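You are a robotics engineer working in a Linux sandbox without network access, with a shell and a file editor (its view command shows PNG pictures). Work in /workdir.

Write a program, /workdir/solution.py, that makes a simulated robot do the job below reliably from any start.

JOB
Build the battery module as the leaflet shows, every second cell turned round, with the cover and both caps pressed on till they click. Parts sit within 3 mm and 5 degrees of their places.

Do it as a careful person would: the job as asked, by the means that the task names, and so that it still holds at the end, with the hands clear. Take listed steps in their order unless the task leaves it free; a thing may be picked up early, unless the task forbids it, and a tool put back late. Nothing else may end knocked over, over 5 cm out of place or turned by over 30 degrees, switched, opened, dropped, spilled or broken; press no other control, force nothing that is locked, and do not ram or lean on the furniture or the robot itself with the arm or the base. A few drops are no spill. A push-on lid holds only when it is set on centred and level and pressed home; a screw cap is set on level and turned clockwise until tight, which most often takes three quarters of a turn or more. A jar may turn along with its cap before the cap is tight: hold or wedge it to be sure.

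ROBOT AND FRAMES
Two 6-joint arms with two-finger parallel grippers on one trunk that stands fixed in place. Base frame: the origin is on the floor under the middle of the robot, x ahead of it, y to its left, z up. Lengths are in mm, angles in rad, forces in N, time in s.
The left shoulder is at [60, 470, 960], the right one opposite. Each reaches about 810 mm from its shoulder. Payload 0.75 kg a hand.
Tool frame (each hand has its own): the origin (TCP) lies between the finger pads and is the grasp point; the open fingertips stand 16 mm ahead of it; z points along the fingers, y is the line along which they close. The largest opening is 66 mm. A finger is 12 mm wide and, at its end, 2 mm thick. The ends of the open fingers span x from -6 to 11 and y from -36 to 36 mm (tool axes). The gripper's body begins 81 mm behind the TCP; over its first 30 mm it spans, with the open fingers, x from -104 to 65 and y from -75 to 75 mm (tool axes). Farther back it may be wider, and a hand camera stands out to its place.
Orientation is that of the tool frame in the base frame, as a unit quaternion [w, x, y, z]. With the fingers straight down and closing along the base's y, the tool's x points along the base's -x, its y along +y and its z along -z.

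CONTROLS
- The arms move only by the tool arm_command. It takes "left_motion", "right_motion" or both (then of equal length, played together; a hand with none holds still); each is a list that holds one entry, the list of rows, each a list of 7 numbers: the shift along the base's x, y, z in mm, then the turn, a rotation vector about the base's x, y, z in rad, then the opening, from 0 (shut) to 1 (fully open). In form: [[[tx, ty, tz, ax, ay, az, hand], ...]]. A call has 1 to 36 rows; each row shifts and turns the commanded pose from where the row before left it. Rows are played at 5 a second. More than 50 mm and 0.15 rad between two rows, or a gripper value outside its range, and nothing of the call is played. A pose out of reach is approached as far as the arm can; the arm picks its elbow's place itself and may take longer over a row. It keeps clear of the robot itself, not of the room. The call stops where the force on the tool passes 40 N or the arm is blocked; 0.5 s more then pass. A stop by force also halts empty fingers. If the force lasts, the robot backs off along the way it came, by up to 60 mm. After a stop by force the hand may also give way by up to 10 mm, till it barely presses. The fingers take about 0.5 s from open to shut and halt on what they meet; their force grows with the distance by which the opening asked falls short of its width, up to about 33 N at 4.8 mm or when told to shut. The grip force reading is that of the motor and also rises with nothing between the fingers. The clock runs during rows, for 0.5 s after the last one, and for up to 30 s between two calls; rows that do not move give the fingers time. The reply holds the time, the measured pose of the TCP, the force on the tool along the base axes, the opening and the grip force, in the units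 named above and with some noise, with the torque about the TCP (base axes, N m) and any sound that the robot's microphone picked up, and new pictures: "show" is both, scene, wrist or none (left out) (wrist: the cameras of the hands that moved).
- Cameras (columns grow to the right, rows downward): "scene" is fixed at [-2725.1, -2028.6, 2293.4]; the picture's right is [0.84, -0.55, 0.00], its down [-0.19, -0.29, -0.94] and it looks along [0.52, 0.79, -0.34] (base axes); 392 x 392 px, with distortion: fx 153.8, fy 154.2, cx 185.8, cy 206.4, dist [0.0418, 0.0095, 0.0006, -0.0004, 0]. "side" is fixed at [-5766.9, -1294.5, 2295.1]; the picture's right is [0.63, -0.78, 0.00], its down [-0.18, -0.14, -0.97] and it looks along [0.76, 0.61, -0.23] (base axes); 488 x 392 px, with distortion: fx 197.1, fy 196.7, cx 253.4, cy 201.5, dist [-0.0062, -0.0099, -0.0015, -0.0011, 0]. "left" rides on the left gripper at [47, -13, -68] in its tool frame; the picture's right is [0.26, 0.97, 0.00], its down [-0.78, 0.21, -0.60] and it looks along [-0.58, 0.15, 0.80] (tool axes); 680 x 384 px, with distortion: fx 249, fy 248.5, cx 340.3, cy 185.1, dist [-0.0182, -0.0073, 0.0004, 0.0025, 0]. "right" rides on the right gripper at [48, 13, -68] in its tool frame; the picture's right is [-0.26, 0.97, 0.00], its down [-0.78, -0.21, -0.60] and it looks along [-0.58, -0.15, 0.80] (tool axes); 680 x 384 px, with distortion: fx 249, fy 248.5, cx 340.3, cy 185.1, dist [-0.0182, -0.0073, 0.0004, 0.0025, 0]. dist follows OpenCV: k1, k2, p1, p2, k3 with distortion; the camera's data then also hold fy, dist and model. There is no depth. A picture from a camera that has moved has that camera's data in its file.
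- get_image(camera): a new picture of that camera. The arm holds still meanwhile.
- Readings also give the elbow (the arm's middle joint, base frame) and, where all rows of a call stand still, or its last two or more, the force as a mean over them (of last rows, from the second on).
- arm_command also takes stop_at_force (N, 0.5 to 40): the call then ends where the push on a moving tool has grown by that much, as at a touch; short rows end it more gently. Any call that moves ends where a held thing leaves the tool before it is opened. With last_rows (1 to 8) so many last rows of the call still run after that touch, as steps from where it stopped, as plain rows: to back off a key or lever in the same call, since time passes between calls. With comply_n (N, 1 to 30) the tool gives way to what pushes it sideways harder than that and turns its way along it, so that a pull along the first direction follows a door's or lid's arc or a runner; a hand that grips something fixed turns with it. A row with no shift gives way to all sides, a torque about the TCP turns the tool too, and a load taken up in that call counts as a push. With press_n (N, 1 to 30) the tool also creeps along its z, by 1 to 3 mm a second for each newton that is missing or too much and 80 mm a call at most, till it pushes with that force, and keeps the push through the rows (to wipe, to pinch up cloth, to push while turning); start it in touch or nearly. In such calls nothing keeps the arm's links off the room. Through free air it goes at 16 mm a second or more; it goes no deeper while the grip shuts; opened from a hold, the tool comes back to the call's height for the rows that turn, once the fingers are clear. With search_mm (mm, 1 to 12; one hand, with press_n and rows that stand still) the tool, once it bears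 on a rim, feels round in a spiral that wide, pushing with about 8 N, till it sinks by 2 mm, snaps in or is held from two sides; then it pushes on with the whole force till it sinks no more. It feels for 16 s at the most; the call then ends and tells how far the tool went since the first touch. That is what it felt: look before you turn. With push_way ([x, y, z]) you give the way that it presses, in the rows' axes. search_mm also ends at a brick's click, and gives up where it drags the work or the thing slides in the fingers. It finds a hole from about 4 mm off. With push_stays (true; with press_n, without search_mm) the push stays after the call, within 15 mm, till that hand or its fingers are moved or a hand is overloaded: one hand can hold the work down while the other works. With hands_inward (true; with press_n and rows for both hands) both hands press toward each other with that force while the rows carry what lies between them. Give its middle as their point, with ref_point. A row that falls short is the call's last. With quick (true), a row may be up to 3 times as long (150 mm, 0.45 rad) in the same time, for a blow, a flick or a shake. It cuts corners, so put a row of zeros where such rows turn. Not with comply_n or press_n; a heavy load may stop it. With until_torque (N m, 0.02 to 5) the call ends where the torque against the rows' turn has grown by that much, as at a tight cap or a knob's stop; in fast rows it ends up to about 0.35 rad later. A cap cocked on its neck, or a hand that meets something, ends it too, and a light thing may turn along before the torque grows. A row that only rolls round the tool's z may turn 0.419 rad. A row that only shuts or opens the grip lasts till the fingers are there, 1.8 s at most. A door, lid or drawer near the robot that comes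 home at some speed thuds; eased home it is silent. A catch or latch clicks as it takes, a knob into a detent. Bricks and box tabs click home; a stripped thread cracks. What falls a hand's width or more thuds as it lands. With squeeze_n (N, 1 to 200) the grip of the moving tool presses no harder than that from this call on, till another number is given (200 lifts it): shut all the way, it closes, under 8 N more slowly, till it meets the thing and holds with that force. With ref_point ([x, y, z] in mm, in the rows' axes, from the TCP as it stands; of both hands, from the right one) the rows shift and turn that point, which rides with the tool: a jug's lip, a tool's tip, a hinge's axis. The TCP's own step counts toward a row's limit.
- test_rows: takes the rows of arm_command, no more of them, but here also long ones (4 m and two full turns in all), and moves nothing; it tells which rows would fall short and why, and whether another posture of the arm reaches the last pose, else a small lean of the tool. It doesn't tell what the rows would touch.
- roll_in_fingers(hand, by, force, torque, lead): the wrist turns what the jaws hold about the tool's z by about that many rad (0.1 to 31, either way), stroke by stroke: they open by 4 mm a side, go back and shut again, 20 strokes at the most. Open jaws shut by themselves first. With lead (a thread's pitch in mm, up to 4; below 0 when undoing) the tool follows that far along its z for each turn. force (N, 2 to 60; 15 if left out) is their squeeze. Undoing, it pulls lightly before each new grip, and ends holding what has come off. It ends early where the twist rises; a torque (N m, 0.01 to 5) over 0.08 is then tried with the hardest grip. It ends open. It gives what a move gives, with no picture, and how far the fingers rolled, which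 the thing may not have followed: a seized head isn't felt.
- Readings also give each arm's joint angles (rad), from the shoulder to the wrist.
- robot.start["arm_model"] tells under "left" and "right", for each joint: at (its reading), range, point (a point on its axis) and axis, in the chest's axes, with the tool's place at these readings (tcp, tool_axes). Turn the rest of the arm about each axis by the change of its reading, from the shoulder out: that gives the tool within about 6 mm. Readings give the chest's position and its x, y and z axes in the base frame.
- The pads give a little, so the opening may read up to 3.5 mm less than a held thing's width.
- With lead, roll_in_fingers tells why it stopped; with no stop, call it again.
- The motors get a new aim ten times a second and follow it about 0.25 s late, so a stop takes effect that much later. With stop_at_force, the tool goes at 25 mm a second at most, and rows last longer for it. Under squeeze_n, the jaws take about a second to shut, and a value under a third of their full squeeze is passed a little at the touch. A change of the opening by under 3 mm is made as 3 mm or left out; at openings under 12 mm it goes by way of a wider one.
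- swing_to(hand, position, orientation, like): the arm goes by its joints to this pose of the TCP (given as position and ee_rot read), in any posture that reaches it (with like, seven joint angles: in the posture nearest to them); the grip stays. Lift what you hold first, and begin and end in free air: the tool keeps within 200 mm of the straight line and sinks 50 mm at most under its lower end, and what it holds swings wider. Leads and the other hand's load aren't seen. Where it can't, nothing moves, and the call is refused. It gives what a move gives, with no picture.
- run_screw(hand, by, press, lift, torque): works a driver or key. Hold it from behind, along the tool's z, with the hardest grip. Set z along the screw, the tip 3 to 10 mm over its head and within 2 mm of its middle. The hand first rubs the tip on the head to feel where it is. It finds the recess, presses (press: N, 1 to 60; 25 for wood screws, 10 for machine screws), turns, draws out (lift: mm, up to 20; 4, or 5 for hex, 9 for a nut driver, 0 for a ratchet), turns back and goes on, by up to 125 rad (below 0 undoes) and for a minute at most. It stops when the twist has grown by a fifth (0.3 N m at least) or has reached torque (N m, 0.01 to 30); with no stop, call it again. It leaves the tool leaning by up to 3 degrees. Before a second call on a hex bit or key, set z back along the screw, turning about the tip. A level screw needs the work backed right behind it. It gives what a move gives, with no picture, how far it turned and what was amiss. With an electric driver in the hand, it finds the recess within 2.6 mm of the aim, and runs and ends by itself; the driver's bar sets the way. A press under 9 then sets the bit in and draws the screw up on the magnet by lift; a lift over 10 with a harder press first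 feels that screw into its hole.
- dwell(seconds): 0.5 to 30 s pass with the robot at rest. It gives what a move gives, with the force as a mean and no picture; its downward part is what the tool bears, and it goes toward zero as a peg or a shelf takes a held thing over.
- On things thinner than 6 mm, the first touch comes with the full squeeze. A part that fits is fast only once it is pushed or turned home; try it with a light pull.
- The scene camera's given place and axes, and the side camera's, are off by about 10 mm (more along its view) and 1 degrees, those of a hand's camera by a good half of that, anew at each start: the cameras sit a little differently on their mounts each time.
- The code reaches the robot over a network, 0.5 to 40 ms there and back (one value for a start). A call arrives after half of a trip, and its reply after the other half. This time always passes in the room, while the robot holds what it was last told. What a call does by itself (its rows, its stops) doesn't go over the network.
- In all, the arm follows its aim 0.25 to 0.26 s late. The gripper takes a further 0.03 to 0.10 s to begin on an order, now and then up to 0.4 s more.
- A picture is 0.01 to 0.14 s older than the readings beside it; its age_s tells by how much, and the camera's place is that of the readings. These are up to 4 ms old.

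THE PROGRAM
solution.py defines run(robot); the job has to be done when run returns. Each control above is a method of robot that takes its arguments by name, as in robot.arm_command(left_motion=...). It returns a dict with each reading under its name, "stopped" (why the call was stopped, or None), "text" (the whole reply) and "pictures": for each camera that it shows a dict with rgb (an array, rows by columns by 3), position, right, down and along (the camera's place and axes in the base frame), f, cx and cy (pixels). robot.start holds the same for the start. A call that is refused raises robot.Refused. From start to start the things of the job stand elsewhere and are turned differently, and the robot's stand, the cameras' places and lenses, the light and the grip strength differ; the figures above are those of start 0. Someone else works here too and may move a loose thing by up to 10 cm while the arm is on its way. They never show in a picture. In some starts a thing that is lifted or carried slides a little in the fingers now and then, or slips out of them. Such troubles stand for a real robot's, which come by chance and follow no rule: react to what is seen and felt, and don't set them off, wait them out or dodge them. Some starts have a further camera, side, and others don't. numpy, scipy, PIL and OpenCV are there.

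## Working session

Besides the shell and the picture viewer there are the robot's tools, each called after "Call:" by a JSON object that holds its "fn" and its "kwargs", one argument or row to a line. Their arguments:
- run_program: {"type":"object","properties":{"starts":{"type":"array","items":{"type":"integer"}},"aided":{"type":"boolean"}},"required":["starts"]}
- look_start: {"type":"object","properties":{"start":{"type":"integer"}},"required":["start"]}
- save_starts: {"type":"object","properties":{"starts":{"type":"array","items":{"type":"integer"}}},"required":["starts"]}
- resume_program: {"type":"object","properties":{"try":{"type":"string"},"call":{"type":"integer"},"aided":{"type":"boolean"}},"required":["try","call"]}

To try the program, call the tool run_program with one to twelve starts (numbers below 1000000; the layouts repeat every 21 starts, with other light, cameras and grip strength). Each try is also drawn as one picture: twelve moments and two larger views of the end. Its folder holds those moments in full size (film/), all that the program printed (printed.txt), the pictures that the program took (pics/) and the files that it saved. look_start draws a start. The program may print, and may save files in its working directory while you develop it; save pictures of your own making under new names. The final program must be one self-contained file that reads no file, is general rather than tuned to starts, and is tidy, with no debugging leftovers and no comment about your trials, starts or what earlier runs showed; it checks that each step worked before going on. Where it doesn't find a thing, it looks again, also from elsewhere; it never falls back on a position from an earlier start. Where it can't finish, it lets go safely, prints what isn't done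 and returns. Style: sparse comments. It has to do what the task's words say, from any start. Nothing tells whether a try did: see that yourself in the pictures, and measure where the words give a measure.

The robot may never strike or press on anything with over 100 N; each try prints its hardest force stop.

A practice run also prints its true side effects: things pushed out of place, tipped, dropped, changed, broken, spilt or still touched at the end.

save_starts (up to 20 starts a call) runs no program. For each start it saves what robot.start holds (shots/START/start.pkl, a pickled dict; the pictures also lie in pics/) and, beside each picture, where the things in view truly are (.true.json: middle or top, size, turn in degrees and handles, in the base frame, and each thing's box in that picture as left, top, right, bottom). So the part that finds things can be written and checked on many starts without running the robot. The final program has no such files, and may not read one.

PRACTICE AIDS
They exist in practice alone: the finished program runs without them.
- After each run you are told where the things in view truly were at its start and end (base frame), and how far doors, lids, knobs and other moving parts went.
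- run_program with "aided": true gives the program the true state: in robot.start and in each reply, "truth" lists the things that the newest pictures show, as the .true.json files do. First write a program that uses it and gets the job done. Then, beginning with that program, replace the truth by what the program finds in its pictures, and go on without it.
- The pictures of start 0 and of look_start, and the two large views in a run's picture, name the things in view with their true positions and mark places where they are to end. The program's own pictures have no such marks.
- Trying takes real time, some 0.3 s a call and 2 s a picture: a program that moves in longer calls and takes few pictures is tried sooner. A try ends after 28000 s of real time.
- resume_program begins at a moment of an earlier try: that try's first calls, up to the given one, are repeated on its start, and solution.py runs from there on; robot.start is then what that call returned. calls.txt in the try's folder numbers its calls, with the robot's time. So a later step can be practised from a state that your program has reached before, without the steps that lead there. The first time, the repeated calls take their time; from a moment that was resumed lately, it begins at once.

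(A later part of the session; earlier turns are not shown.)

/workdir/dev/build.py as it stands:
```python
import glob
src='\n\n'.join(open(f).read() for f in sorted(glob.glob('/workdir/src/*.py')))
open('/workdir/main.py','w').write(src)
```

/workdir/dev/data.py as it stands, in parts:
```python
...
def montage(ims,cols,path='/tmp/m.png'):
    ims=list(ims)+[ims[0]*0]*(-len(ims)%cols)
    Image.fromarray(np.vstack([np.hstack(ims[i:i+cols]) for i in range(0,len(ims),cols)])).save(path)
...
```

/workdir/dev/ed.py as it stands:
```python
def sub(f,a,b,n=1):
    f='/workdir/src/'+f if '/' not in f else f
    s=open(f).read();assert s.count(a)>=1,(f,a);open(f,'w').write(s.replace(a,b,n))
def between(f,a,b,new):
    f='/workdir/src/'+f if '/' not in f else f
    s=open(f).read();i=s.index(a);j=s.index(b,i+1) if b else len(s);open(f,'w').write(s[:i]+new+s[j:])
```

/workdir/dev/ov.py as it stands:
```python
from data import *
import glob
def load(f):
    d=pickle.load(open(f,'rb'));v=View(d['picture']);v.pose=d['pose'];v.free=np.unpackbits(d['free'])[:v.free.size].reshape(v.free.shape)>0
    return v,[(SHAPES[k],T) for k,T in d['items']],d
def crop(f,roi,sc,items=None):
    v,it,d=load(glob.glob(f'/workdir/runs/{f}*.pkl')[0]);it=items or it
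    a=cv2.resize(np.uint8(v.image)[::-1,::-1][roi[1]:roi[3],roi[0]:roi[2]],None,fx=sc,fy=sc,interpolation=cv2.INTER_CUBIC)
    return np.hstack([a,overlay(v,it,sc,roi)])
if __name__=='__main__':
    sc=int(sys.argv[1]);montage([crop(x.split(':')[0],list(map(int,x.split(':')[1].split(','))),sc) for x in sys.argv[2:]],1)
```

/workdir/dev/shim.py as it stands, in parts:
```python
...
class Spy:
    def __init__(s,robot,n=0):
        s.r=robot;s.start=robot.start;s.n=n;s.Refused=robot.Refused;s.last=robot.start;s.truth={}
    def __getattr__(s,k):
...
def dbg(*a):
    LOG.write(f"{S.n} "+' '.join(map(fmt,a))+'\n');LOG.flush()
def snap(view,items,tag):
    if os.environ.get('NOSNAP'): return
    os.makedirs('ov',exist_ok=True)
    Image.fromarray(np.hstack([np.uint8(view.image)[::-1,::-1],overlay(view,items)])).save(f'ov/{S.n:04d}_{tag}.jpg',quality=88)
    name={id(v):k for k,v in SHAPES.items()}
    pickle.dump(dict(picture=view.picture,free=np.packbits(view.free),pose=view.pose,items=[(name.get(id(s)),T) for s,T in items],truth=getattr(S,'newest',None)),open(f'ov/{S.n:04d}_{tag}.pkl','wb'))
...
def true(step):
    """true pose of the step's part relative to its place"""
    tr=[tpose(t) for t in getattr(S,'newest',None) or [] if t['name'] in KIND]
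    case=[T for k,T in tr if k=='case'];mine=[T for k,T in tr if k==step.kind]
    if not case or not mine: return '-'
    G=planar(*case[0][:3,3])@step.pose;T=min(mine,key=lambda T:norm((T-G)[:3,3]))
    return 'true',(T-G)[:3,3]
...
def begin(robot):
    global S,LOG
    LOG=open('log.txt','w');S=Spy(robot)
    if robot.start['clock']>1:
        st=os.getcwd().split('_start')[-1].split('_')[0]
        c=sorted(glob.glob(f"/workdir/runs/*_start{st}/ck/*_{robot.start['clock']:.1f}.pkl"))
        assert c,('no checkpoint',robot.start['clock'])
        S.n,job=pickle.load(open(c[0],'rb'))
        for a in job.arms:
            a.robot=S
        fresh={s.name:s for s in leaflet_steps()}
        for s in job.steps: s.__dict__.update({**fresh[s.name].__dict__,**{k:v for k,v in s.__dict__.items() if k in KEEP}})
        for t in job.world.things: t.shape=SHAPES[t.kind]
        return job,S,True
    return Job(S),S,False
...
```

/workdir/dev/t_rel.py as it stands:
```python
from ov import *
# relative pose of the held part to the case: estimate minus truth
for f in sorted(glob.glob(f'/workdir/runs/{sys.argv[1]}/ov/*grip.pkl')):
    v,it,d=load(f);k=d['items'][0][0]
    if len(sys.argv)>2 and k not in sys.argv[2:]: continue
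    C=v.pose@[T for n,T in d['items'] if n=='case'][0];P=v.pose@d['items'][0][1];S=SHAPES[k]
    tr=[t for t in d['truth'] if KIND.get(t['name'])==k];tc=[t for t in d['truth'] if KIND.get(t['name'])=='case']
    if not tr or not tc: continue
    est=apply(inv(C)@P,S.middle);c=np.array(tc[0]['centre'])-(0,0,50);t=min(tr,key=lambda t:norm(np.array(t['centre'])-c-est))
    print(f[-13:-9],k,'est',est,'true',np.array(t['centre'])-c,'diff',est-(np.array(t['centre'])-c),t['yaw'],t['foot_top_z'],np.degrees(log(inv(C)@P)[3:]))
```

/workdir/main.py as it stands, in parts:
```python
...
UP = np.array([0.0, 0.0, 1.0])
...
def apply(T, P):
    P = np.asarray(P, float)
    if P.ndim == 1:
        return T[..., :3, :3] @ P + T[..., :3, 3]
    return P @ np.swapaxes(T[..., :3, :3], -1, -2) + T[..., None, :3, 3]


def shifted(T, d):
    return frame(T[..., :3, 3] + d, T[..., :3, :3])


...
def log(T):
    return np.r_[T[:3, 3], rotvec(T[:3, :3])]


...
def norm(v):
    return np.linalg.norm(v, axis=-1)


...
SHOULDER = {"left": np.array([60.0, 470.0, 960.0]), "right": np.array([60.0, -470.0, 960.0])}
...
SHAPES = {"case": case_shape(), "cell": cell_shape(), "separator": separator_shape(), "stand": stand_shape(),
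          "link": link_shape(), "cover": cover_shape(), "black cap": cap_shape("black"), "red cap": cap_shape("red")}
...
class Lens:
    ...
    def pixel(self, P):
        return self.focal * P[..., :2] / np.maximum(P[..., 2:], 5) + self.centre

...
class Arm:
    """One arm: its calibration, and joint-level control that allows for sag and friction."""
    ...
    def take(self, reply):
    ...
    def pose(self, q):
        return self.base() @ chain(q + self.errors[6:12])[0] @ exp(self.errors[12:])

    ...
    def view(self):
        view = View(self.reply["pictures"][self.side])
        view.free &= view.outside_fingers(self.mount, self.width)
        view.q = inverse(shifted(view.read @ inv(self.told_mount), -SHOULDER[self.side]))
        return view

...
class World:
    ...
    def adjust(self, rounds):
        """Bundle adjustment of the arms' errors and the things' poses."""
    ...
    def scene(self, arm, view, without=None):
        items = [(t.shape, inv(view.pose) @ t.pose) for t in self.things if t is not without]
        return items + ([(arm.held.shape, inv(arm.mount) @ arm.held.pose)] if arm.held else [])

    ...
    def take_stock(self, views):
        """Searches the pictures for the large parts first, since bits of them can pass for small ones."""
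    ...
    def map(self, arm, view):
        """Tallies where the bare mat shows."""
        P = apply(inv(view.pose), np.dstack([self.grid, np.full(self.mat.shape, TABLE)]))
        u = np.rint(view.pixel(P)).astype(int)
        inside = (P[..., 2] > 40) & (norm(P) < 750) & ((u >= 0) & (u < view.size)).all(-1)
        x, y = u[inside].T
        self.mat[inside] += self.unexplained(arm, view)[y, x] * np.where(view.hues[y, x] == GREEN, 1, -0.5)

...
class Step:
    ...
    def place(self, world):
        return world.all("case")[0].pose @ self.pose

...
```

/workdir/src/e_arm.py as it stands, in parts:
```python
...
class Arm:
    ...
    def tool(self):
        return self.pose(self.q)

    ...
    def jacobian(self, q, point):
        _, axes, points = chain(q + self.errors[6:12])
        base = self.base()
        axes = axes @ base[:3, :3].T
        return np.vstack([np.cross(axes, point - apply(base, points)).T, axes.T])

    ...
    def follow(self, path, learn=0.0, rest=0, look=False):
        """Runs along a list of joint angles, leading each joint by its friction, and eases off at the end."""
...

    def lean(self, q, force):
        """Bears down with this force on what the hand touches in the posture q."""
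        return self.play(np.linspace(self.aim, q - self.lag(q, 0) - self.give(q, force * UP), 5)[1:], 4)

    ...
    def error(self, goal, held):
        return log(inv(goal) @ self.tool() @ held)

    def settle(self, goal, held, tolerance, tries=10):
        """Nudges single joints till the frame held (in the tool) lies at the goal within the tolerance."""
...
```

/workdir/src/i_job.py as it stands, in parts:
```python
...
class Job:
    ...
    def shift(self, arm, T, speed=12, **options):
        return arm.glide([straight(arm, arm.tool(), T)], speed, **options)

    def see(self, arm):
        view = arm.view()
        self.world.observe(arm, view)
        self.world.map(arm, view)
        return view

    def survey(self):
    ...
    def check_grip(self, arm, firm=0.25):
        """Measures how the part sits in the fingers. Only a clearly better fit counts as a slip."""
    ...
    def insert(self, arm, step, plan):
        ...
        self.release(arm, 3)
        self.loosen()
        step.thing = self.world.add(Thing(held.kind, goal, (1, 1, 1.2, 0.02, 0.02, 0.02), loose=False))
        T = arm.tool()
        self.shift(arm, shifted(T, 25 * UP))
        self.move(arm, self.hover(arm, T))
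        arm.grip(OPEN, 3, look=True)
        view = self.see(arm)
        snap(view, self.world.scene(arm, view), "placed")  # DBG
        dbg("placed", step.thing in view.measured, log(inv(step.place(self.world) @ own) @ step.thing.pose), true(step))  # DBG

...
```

View /tmp/m.png

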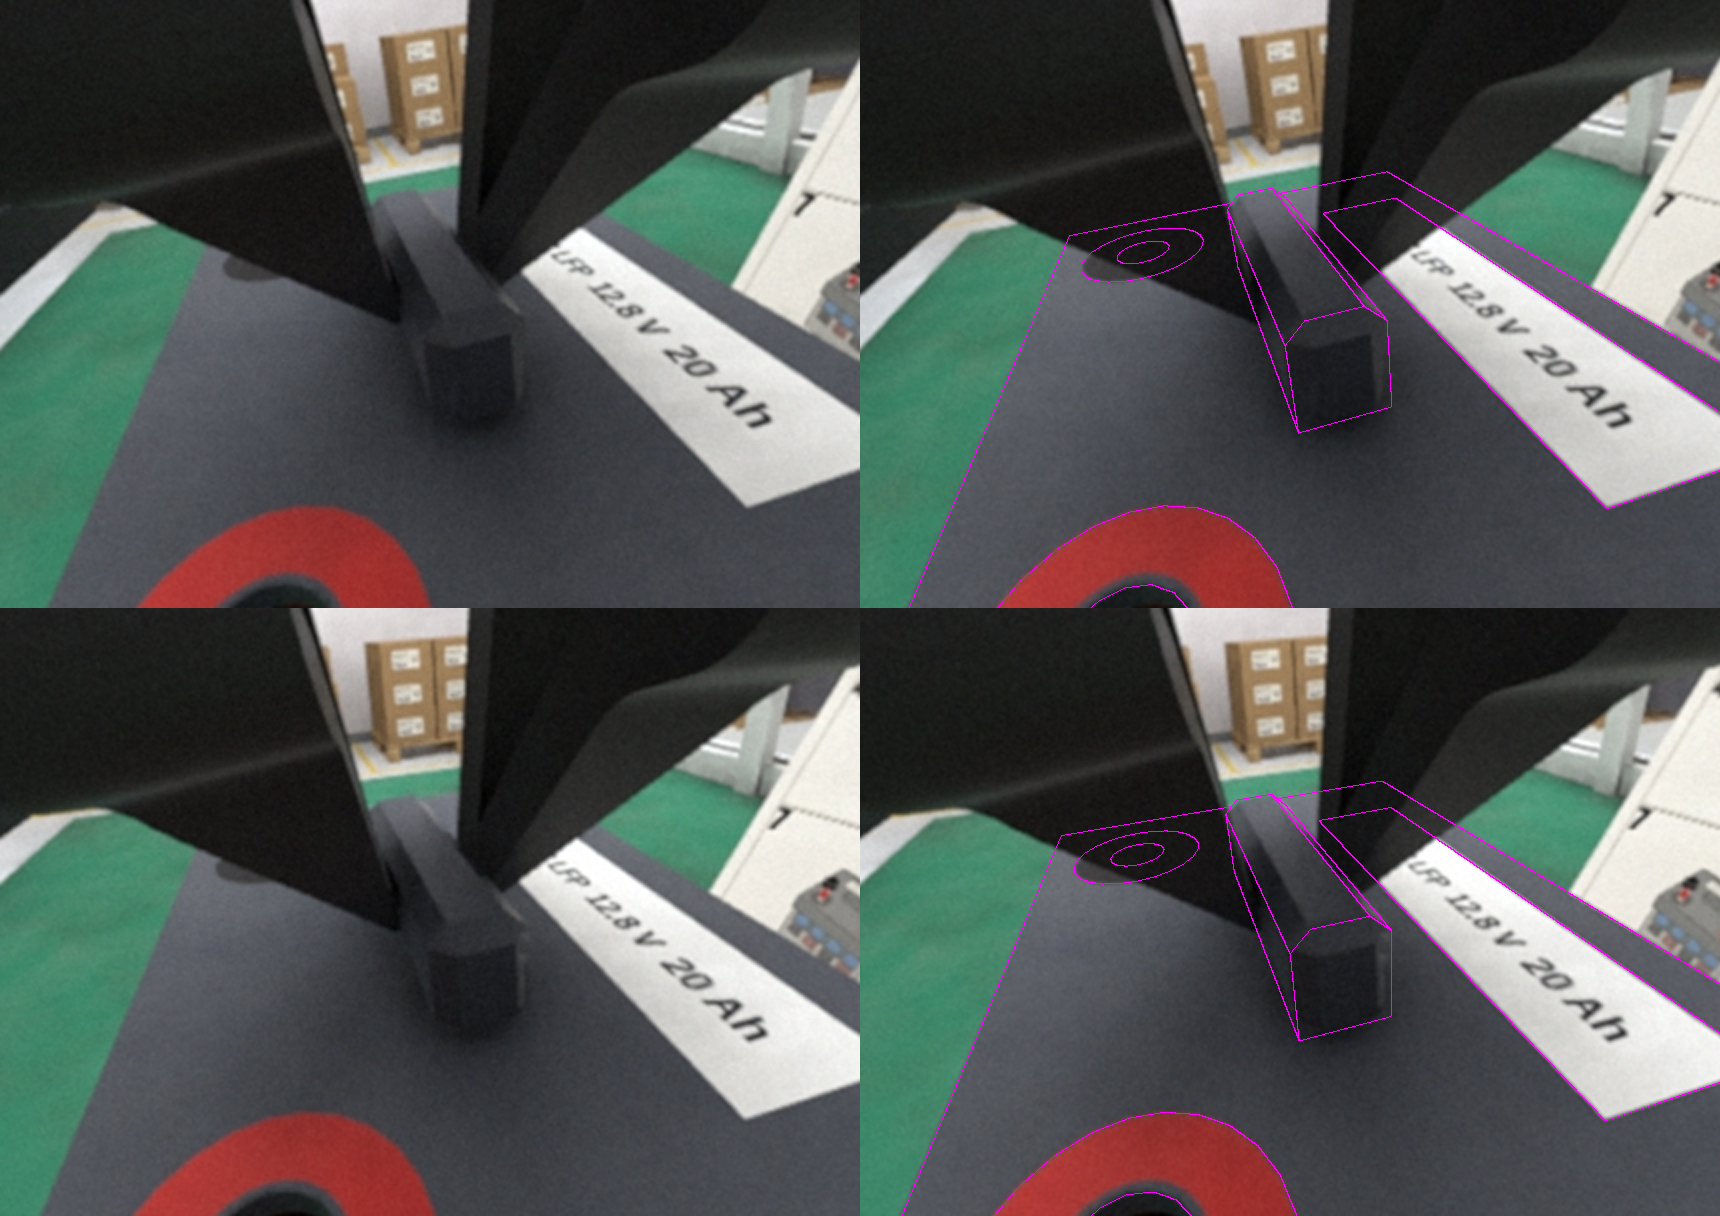

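```bash
cd /workdir/dev; for r in 015_start8 015_start13 015_start4 016_start8 017_start8; do python3 t_rel.py $r | awk '{print}' | sed 's/true.*diff/diff/' | cut -c1-80; done
```

```text
0025 cell est [118.67 397.6   77.66] diff [-1.33  1.6   0.66] -74.0 [769.0, 882.
0026 cell est [  3.27  53.14 171.91] diff [0.27 1.14 0.91] -90.0 [863.0, 975.0] 
0045 cell est [-0.5  51.15 75.56] diff [0.5  1.15 0.56] -90.0 [768.0, 879.0] [ 0
0060 cell est [-92.54  36.39  77.69] diff [ 0.46 -0.61  0.69] -15.0 [769.0, 882.
0063 cell est [  2.76 -18.32 171.08] diff [-0.24 -0.32  0.08] -90.0 [863.0, 974.
0081 cell est [  0.96 -16.48  60.78] diff [-0.04 -0.48 -0.22] -90.0 [753.0, 864.
0095 cell est [123.54 287.49  80.86] diff [ 1.54  0.49 -0.14] -98.0 [773.0, 884.
0099 cell est [-191.56  110.7    59.81] diff [-3.56  0.7  -0.19] 91.0 [752.0, 86
0113 cell est [-184.33  109.27   81.78] diff [-0.33 -0.73 -0.22] 92.0 [774.0, 88
0114 cell est [  1.94  15.74 171.79] diff [-0.06 -0.26 -0.21] 90.0 [864.0, 975.0
0129 cell est [ 0.52 14.87 74.46] diff [-0.48 -1.13  0.46] 90.0 [766.0, 879.0] [
0142 cell est [ 70.84 160.02  77.32] diff [ 2.84  0.02 -0.68] 70.0 [770.0, 882.0
0144 cell est [-235.29  136.     60.44] diff [ 0.71  4.   -1.56] 159.0 [754.0, 8
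0159 cell est [-233.15  134.79   82.46] diff [ 0.85  3.79 -0.54] 159.0 [775.0, 8
0160 cell est [  0.09 -48.98 171.04] diff [2.09 0.02 0.04] 90.0 [862.0, 975.0] [
0180 cell est [  0.55 -49.78  74.44] diff [1.55 0.22 0.44] 90.0 [766.0, 879.0] [
0193 separator est [  64.23 -193.9    86.96] diff [-0.77  0.1   0.96] -96.0 [788
0194 separator est [ -2.49  35.08 164.89] diff [-0.49  0.08  0.89] -90.0 [866.0,
0026 cell est [-95.02   8.14  82.47] diff [ 0.98  0.14 -0.53] -3.0 [775.0, 886.0
0029 cell est [  2.86  47.88 169.77] diff [-0.14 -0.12  0.77] -90.0 [862.0, 973.
0043 cell est [ 1.25 49.61 76.04] diff [ 0.25 -0.39  0.04] -90.0 [768.0, 879.0] 
0056 cell est [ 40.23 331.6   80.37] diff [1.23 1.6  0.37] 2.0 [772.0, 884.0] [ 
0057 cell est [-159.33  105.14   60.77] diff [0.67 1.14 0.77] -45.0 [752.0, 864.
0069 cell est [-158.79  103.99   85.07] diff [0.21 0.99 0.07] -45.0 [777.0, 889.
0070 cell est [  1.91 -17.2  170.35] diff [ 1.91 -0.2  -0.65] -90.0 [863.0, 976.
0087 cell est [  1.11 -16.54  60.38] diff [ 2.11  0.46 -0.62] -90.0 [754.0, 865.
0101 cell est [-106.24  152.12   60.89] diff [0.76 0.12 0.89] 135.0 [752.0, 864.
0115 cell est [-106.96  154.65   81.25] diff [0.04 1.65 0.25] 135.0 [773.0, 885.
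0116 cell est [  0.22  15.23 170.26] diff [1.22 0.23 0.26] 90.0 [862.0, 975.0] [
0128 cell est [ 1.63 18.18 74.03] diff [1.63 1.18 0.03] 90.0 [767.0, 878.0] [ -1
0141 cell est [ 77.82 189.21  77.34] diff [-0.18  1.21  0.34] 106.0 [769.0, 880.
0027 cell est [-157.16   26.19   81.11] diff [ 0.84 -0.81  0.11] 22.0 [773.0, 88
0030 cell est [  0.15  46.25 171.95] diff [-0.85 -0.75  0.95] -90.0 [863.0, 975.
0048 cell est [-0.6  48.11 73.39] diff [-0.6  -0.89  0.39] -90.0 [765.0, 876.0] 
0063 cell est [-149.72  201.11   51.13] diff [0.28 0.11 0.13] 17.0 [742.0, 856.0
0193 separator est [  64.55 -194.3    87.35] diff [-0.45 -0.3   1.35] -97.0 [788
0194 separator est [ -3.5   35.16 165.75] diff [-0.5   0.16  0.75] -90.0 [867.0,
0204 separator est [-5.05 34.   76.34] diff [-4.05  1.    1.34] -90.0 [776.0, 87
0216 separator est [  57.99 -255.04   89.32] diff [-2.01 -1.04  3.32] -96.0 [788
0218 separator est [  0.48   0.72 167.3 ] diff [-0.52 -0.28  1.3 ] -90.0 [867.0,
0222 separator est [  5.55   3.24 161.01] diff [-0.45 -0.76  2.01] -91.0 [860.0,
0231 separator est [-0.7   0.26 74.84] diff [-0.7   0.26  1.84] -90.0 [774.0, 86
0243 separator est [  49.14 -314.13   87.36] diff [-1.86 -1.13  2.36] -96.0 [786
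0244 separator est [ -0.74 -33.45 164.79] diff [-1.74 -0.45  3.79] -90.0 [863.0,
0254 separator est [  2.31 -30.16 108.78] diff [1.31 0.84 1.78] -90.0 [809.0, 90
0267 separator est [  0.57 -33.11  78.61] diff [-1.43 -0.11  3.61] -90.0 [773.0,
0280 link est [-128.8  -340.28   39.22] diff [-0.8  -0.28 -1.78] -12.0 [781.0, 7
0281 link est [ 33.69  31.59 131.9 ] diff [ 2.69 -1.41 -8.1 ] 90.0 [879.0, 896.0
0285 link est [ 30.65  32.52 123.31] diff [ 2.65 -1.48 -5.69] 91.0 [869.0, 886.0
0308 link est [ 31.2  -31.95 141.72] diff [-1.8   0.05 -1.28] 90.0 [883.0, 899.0
0314 link est [ 30.   -33.76 119.73] diff [-1.   -0.76  1.73] 90.0 [858.0, 874.0
0338 link est [-182.4   -89.51   40.9 ] diff [-1.4  -1.51 -0.1 ] -84.0 [781.0, 7
0340 link est [-29.85  -4.5  142.28] diff [-1.85 -1.5   0.28] 90.0 [881.0, 898.0
0348 link est [-31.11  -2.11 116.62] diff [-2.11 -1.11  0.62] 90.0 [855.0, 872.0
```

```bash
cd /workdir/dev; python3 - <<'EOF'
from ov import *
seen=set()
for f in ['019_start8/ov/0348_grip','019_start8/ov/0319_grip','015_start8/ov/0193_grip','015_start8/ov/0025_grip','015_start8/ov/0095_grip']:
    for t in load('/workdir/runs/'+f+'.pkl')[2]['truth']:
        if t['name'] not in seen: seen.add(t['name']);print({k:v for k,v in t.items() if k not in('box','boxes')})
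EOF
ls ../shots/0 ../shots/0/pics; python3 -c "
import json
for t in json.load(open('/workdir/shots/0/pics/000_left.true.json'))[:3]: print(t)"
```

```text
{'name': 'slim prismatic cell', 'centre': [506.0, -66.0, 808.0], 'size': [28.0, 90.0, 111.0], 'yaw': -90.0, 'tilt': 0, 'foot_top_z': [753.0, 864.0]}
{'name': 'push-on link', 'centre': [476.0, -50.0, 860.0], 'size': [52.0, 18.0, 16.0], 'yaw': 91.0, 'tilt': 0, 'foot_top_z': [852.0, 868.0]}
{'name': 'cell separator', 'centre': [505.0, -50.0, 819.0], 'size': [3.0, 89.0, 93.0], 'yaw': -90.0, 'tilt': 0, 'foot_top_z': [773.0, 866.0]}
{'name': 'module cover', 'centre': [507.0, -50.0, 893.0], 'size': [152.0, 107.0, 51.0], 'yaw': -90.0, 'tilt': 0, 'foot_top_z': [867.0, 919.0]}
{'name': 'black terminal cap', 'centre': [440.0, 466.0, 751.0], 'size': [24.0, 24.0, 22.0], 'yaw': 141.0, 'tilt': 0, 'foot_top_z': [740.0, 762.0]}
{'name': 'red terminal cap', 'centre': [401.0, 245.0, 751.0], 'size': [24.0, 24.0, 22.0], 'yaw': 134.0, 'tilt': 0, 'foot_top_z': [740.0, 762.0]}
{'name': 'module case', 'centre': [505.0, -50.0, 798.0], 'size': [144.0, 99.0, 100.0], 'yaw': -90.0, 'tilt': 0, 'foot_top_z': [748.0, 848.0]}
{'name': 'separator stand', 'centre': [564.0, -303.0, 755.0], 'size': [170.0, 70.0, 30.0], 'yaw': -96.0, 'tilt': 0, 'foot_top_z': [740.0, 770.0]}
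{'name': 'leaflet', 'centre': [839.0, -92.0, 873.0], 'size': [420.0, 193.0, 265.0], 'yaw': -85.0, 'tilt': 0, 'foot_top_z': [740.0, 1005.0]}
../shots/0:
pics
start.pkl

../shots/0/pics:
000_left.json
000_left.png
000_left.true.json
000_right.json
000_right.png
000_right.true.json
000_scene.json
000_scene.png
000_scene.true.json
000_side.json
000_side.png
000_side.true.jsonTraceback (most recent call last):
  File "<string>", line 3, in <module>
    for t in json.load(open('/workdir/shots/0/pics/000_left.true.json'))[:3]: print(t)
             ~~~~~~~~~~~~~~~~~~~~~~~~~~~~~~~~~~~~~~~~~~~~~~~~~~~~~~~~~~~^^^^
KeyError: slice(None, 3, None)
```

```bash
cd /workdir; python3 - <<'EOF'
import sys;sys.path.insert(0,'/workdir/dev')
from ed import *
sub('e_arm.py','''    def lean(''','''    def dip(self, depth):
        """Lowers the hand by the shoulder alone, which keeps it from straying sideways."""
        angle = -depth / self.jacobian(self.q, self.tool()[:3, 3])[2, 1]
        return self.follow([self.q + angle * s * np.eye(6)[1] for s in (1 / 3, 2 / 3, 1)])

    def lean(''')
sub('i_job.py','''        self.world.map(arm, view)
''','''        self.world.map(arm, view)
        snap(view, self.world.scene(arm, view), "see")  # DBG
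''')
sub('i_job.py','''        snap(view, self.world.scene(arm, view), "placed")  # DBG
''','')
EOF
python3 dev/build.py; cp solution.py dev/sol_std.py; cat > solution.py <<'EOF'
import sys
sys.path.insert(0,'/workdir/dev')
from shim import *
def run(robot):
    job,S,resumed=begin(robot)
    arm=job.arms[1];held=arm.held;step=job.steps[10];goal=step.place(job.world)
    job.check_grip(arm)
    for x,y in [(-1,0),(0,0),(-2,0),(-3,0),(1,0),(2,0),(-1,1),(-1,2),(-1,3),(-1,-1),(-1,-2),(-1,-3),(-1,0)]:
        aim=shifted(goal,(x,y,13))
        job.shift(arm,shifted(arm.tool(),(14-arm.error(goal,held.pose)[2])*UP),5)
        n=S.n;ok=arm.settle(aim,held.pose,(.4,.4,1.2,.008,.008,.005),14);e=arm.error(goal,held.pose)
        arm.dip(e[2]-7);f=arm.error(goal,held.pose)
        if f[2]<9: arm.dip(f[2]-3)
        dbg((x,y),ok,S.n-n,e,f,arm.error(goal,held.pose),arm.force)
EOF
```

```text
(no output)
```

Call:
{"fn": "resume_program", "kwargs": {
  "try": "019_start8",
  "call": 348,
  "aided": true
}}

```text
start 8: the program crashed; ended at 889 s after 0 calls; force stops 0; side effects: pm cover is still touched; picture: runs/020_start8/film.png
truly, at the start (base frame, mm): slim prismatic cell middle [412.0, -11.0, 795.0], turned -15.0 degrees; slim prismatic cell middle [575.0, 108.0, 795.0], turned 70.0 degrees; slim prismatic cell middle [629.0, 236.0, 795.0], turned -98.0 degrees; slim prismatic cell middle [627.0, 345.0, 795.0], turned -74.0 degrees; cell separator middle [570.0, -245.0, 792.0], turned -96.0 degrees; push-on link middle [322.0, -140.0, 748.0], turned -84.0 degrees; cell separator middle [564.0, -305.0, 792.0], turned -96.0 degrees; push-on link middle [534.0, -512.0, 748.0], turned -28.0 degrees; cell separator middle [557.0, -365.0, 792.0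], turned -96.0 degrees; push-on link middle [378.0, -391.0, 748.0], turned -12.0 degrees; module cover middle [709.0, -492.0, 765.0], turned 171.0 degrees; black terminal cap middle [440.0, 466.0, 751.0], turned 141.0 degrees; red terminal cap middle [401.0, 245.0, 751.0], turned 134.0 degrees; module case middle [505.0, -50.0, 798.0], turned -90.0 degrees; separator stand middle [564.0, -305.0, 755.0], turned -96.0 degrees
truly, at the end (base frame, mm): slim prismatic cell middle [506.0, -66.0, 808.0], turned -90.0 degrees; slim prismatic cell middle [505.0, -100.0, 808.0], turned 90.0 degrees; slim prismatic cell middle [505.0, -34.0, 808.0], turned 90.0 degrees; slim prismatic cell middle [505.0, -1.0, 808.0], turned -90.0 degrees; push-on link middle [476.0, -50.0, 860.0], turned 91.0 degrees; push-on link middle [534.0, -16.0, 860.0], turned 89.0 degrees; module cover middle [507.0, -50.0, 893.0], turned -90.0 degrees; black terminal cap middle [440.0, 466.0, 751.0], turned 141.0 degrees; red terminal cap middle [401.0, 245.0, 751.0], turned 134.0 degrees; module case middle [505.0, -50.0, 798.0], turned -90.0 degrees; separator stand middle [564.0, -303.0, 755.0], turned -96.0 degrees; leaflet middle [839.0, -92.0, 873.0], turned -85.0 degrees
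Traceback (most recent call last):
  File "solution.py", line 7, in run
    job.check_grip(arm)
    ~~~~~~~~~~~~~~^^^^^
  File "/workdir/main.py", line 1513, in check_grip
    snap(view, [(held.shape, best.pose if best else expected)] + others, "grip")  # DBG
    ~~~~^^^^^^^^^^^^^^^^^^^^^^^^^^^^^^^^^^^^^^^^^^^^^^^^^^^^^^^^^^^^^^^^^^^^^^^^
  File "/workdir/dev/shim.py", line 39, in snap
    pickle.dump(dict(picture=view.picture,free=np.packbits(view.free),pose=view.pose,items=[(name.get(id(s)),T) for s,T in items],truth=getattr(S,'newest',None)),open(f'ov/{S.n:04d}_{tag}.pkl','wb'))
    ~~~~~~~~~~~^^^^^^^^^^^^^^^^^^^^^^^^^^^^^^^^^^^^^^^^^^^^^^^^^^^^^^^^^^^^^^^^^^^^^^^^^^^^^^^^^^^^^^^^^^^^^^^^^^^^^^^^^^^^^^^^^^^^^^^^^^^^^^^^^^^^^^^^^^^^^^^^^^^^^^^^^^^^^^^^^^^^^^^^^^^^^^^^^^^^^^^^
AttributeError: Can't get local object 'Spy.__getattr__.<locals>.g'
```

```bash
cd /workdir; cat runs/020_start8/log.txt | cut -c1-200
```

```text
348 grip 0.81 413 [-0.0 0.0 -0.0 | 0.0 0.1 -0.1]
```

```bash
cd /workdir; python3 - <<'EOF'
import sys;sys.path.insert(0,'/workdir/dev')
from ed import *
sub('/workdir/dev/shim.py',"s.truth={}","s.newest=robot.start.get('truth')")
sub('/workdir/dev/shim.py',"            a.robot=S\n","            a.robot=S\n            if a.held: a.held.shape=SHAPES[a.held.kind]\n")
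EOF
```

```text
(no output)
```

Call:
{"fn": "resume_program", "kwargs": {
  "try": "019_start8",
  "call": 348,
  "aided": true
}}

```text
start 8: the program ran to its end; ended at 1129 s after 172 calls; force stops 0; side effects: pm cover is still touched; picture: runs/021_start8/film.png
truly, at the start (base frame, mm): slim prismatic cell middle [412.0, -11.0, 795.0], turned -15.0 degrees; slim prismatic cell middle [575.0, 108.0, 795.0], turned 70.0 degrees; slim prismatic cell middle [629.0, 236.0, 795.0], turned -98.0 degrees; slim prismatic cell middle [627.0, 345.0, 795.0], turned -74.0 degrees; cell separator middle [570.0, -245.0, 792.0], turned -96.0 degrees; push-on link middle [322.0, -140.0, 748.0], turned -84.0 degrees; cell separator middle [564.0, -305.0, 792.0], turned -96.0 degrees; push-on link middle [534.0, -512.0, 748.0], turned -28.0 degrees; cell separator middle [557.0, -365.0, 792.0], turned -96.0 degrees; push-on link middle [378.0, -391.0, 748.0], turned -12.0 degrees; module cover middle [709.0, -492.0, 765.0], turned 171.0 degrees; black terminal cap middle [440.0, 466.0, 751.0], turned 141.0 degrees; red terminal cap middle [401.0, 245.0, 751.0], turned 134.0 degrees; module case middle [505.0, -50.0, 798.0], turned -90.0 degrees; separator stand middle [564.0, -305.0, 755.0], turned -96.0 degrees
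truly, at the end (base frame, mm): slim prismatic cell middle [506.0, -66.0, 808.0], turned -90.0 degrees; slim prismatic cell middle [505.0, -100.0, 808.0], turned 90.0 degrees; slim prismatic cell middle [505.0, -34.0, 808.0], turned 90.0 degrees; slim prismatic cell middle [505.0, -1.0, 808.0], turned -90.0 degrees; cell separator middle [505.0, -84.0, 819.0], turned -90.0 degrees; push-on link middle [534.0, -16.0, 860.0], turned 89.0 degrees; module cover middle [505.0, -51.0, 874.0], turned -90.0 degrees; black terminal cap middle [440.0, 466.0, 751.0], turned 141.0 degrees; red terminal cap middle [401.0, 245.0, 751.0], turned 134.0 degrees; module case middle [505.0, -50.0, 798.0], turned -90.0 degrees; separator stand middle [564.0, -303.0, 755.0], turned -96.0 degrees; leaflet middle [839.0, -92.0, 873.0], turned -85.0 degrees
```

```bash
cd /workdir; cat runs/021_start8/log.txt | cut -c1-200
```

```text
348 grip 0.81 413 [-0.0 0.0 -0.0 | 0.0 0.1 -0.1]
364 -1 0 False 15 [-0.3 -0.8 11.7 | -0.4 -0.9 -0.2] [0.6 -0.8 11.0 | -0.4 -0.7 -0.5] [0.6 -0.8 11.0 | -0.4 -0.7 -0.5] (-11.1 -7.5 -3.5)
380 0 0 False 15 [0.4 -0.5 11.9 | -0.2 -0.7 -0.4] [2.2 -1.1 10.9 | -0.4 -0.6 -0.9] [2.2 -1.1 10.9 | -0.4 -0.6 -0.9] (-5.5 -3.7 -2.8)
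397 -2 0 False 16 [-1.1 -1.0 13.9 | -0.0 -0.5 -0.6] [-0.4 -1.3 8.9 | -0.2 -0.4 -0.6] [-0.9 -0.3 4.3 | -0.4 -0.3 -0.5] (4.8 3.7 -0.8)
413 -3 0 False 15 [-3.2 1.1 12.7 | 0.4 -0.1 -0.4] [-2.8 1.1 11.5 | 0.4 -0.3 -0.2] [-2.8 1.1 11.5 | 0.4 -0.3 -0.2] (0.9 1.3 -0.5)
429 1 0 False 15 [0.1 0.8 11.9 | -0.4 -0.5 0.2] [0.4 0.3 11.2 | -0.4 -0.5 0.0] [0.4 0.3 11.2 | -0.4 -0.5 0.0] (-8.7 -6.2 -3.3)
432 2 0 True 2 [2.2 0.2 13.3 | 0.1 -0.4 0.0] [2.1 -0.8 11.0 | -0.3 -0.2 -0.0] [2.1 -0.8 11.0 | -0.3 -0.2 -0.0] (-9.2 -5.7 -3.3)
437 -1 1 True 4 [-1.4 0.8 13.5 | 0.0 0.2 0.2] [-1.5 -0.1 7.3 | -0.3 0.5 0.2] [-1.2 0.5 4.4 | -0.4 0.5 0.4] (-4.3 -2.5 -2.7)
454 -1 2 False 16 [-0.1 1.2 13.6 | -0.2 -0.6 0.1] [-0.5 0.6 7.9 | -0.5 -0.3 0.2] [-1.1 0.1 4.3 | -0.8 -0.1 0.3] (-10.1 -5.3 -4.2)
467 -1 3 True 12 [-0.9 3.0 12.2 | 0.1 -0.3 -0.1] [-0.8 1.2 4.7 | -0.2 0.1 -0.2] [-1.2 0.7 4.5 | -0.3 0.2 -0.1] (-10.7 -6.1 -3.8)
483 -1 -1 False 15 [-1.0 -2.1 11.1 | -0.2 -0.2 0.0] [-0.7 -2.2 10.6 | -0.0 -0.1 -0.1] [-0.7 -2.2 10.6 | -0.0 -0.1 -0.1] (2.4 1.8 -1.3)
499 -1 -2 False 15 [-1.1 -1.8 11.9 | 0.5 -0.7 -0.2] [-1.0 -2.1 9.3 | 0.4 -0.5 -0.7] [-1.0 -2.1 9.3 | 0.4 -0.5 -0.7] (5.0 3.4 -1.4)
515 -1 -3 False 15 [-0.4 -2.4 15.2 | 0.1 -0.1 -0.0] [-0.4 -3.1 10.8 | -0.2 0.1 -0.0] [-0.4 -3.1 10.8 | -0.2 0.1 -0.0] (-11.9 -5.7 -4.6)
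520 -1 0 True 4 [-0.8 -0.1 12.0 | -0.4 -0.3 0.1] [-0.2 -0.8 10.9 | -0.6 -0.4 0.1] [-0.2 -0.8 10.9 | -0.6 -0.4 0.1] (-13.5 -8.0 -5.0)
```

```bash
cd /workdir
cat > dev/mkset.py <<'EOF'
from data import *
class R: pass
name={id(v):k for k,v in SHAPES.items()}
for s in (13,15):
    st,L=pickle.load(open(f'/workdir/runs/006_start{s}/log.pkl','rb'));r=R();r.start=st
    A={h:Arm(r,h) for h in SHOULDER};W=World(list(A.values()));vs=[];ps=[]
    for h,_,rep,tag,_ in L:
        if rep.get('pictures',{}).get(h) is None or tag=='finger': continue
        a=A[h];a.take(rep);vs.append((a,a.view()));ps.append((tag,rep['pictures'][h]))
    W.take_stock(vs);W.adjust(3);print(len(vs),[(t.kind,round(t.seen,1)) for t in W.things])
    os.makedirs(f'/workdir/runs/006_start{s}/ov',exist_ok=True)
    for i,((a,v),(tag,p)) in enumerate(zip(vs,ps)):
        v.pose=a.pose(v.q)@a.mount
        pickle.dump(dict(picture=p,free=np.packbits(v.free),pose=v.pose,items=[(name[id(x)],T) for x,T in W.scene(a,v)],truth=None),open(f'/workdir/runs/006_start{s}/ov/{i:04d}_{tag}.pkl','wb'))
EOF
cd dev; python3 mkset.py; ls ../runs/006_start13/ov | tr '\n' ' '
```

```text
60 [('case', np.float64(18.3)), ('cell', np.float64(15.8)), ('stand', np.float64(8.2)), ('separator', np.float64(8.1)), ('separator', np.float64(12.0)), ('separator', np.float64(11.5)), ('cell', np.float64(12.2)), ('cell', np.float64(10.6)), ('cover', np.float64(14.2)), ('cell', np.float64(7.9)), ('link', np.float64(14.2)), ('red cap', np.float64(10.2)), ('link', np.float64(9.8)), ('link', np.float64(7.8)), ('black cap', np.float64(7.7))]
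62 [('case', np.float64(18.4)), ('cell', np.float64(8.0)), ('cell', np.float64(18.8)), ('cell', np.float64(11.6)), ('stand', np.float64(6.9)), ('separator', np.float64(15.0)), ('separator', np.float64(11.0)), ('separator', np.float64(8.1)), ('cover', np.float64(13.6)), ('cell', np.float64(4.8)), ('link', np.float64(16.5)), ('link', np.float64(10.0)), ('red cap', np.float64(3.7))]
0000_case.pkl 0001_case.pkl 0002_case.pkl 0003_case.pkl 0004_case.pkl 0005_case.pkl 0006_case.pkl 0007_case.pkl 0008_case.pkl 0009_case.pkl 0010_case.pkl 0011_case.pkl 0012_case.pkl 0013_case.pkl 0014_sep.pkl 0015_sep.pkl 0016_sep.pkl 0017_sep.pkl 0018_sep.pkl 0019_sep.pkl 0020_cover.pkl 0021_cover.pkl 0022_cover.pkl 0023_cover.pkl 0024_cover.pkl 0025_cover.pkl 0026_cover.pkl 0027_cover.pkl 0028_link.pkl 0029_link.pkl 0030_link.pkl 0031_link.pkl 0032_link.pkl 0033_link.pkl 0034_link.pkl 0035_case.pkl 0036_case.pkl 0037_case.pkl 0038_case.pkl 0039_case.pkl 0040_case.pkl 0041_case.pkl 0042_case.pkl 0043_case.pkl 0044_case.pkl 0045_cell.pkl 0046_cell.pkl 0047_cell.pkl 0048_cell.pkl 0049_cell.pkl 0050_cell.pkl 0051_cell.pkl 0052_cell.pkl 0053_cell.pkl 0054_cap.pkl 0055_cap.pkl 0056_cap.pkl 0057_cap.pkl 0058_cap.pkl 0059_cap.pkl 
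```

```bash
cd /workdir/dev; cat >> ov.py <<'EOF'
def auto(f,kind,sc,size=(190,150),k=0):
    v,it,d=load(glob.glob(f'/workdir/runs/{f}*.pkl')[0])
    i=sorted([i for i,(n,T) in enumerate(d['items']) if n==kind],key=lambda i:norm(it[i][1][:3,3]))[k]
    u=v.size-1-v.pixel(apply(it[i][1],it[i][0].middle));a=np.clip(u-np.array(size)//2,0,v.size-size).astype(int)
    return crop(f,(*a,*(a+size)),sc)
EOF
python3 - <<'EOF'
from ov import *
montage([auto(f,k,3,(260,180)) for f,k in (('006_start13/ov/0021','cover'),('006_start13/ov/0025','cover'),('006_start13/ov/0004','case'))],1)
EOF
```

```text
(no output)
```

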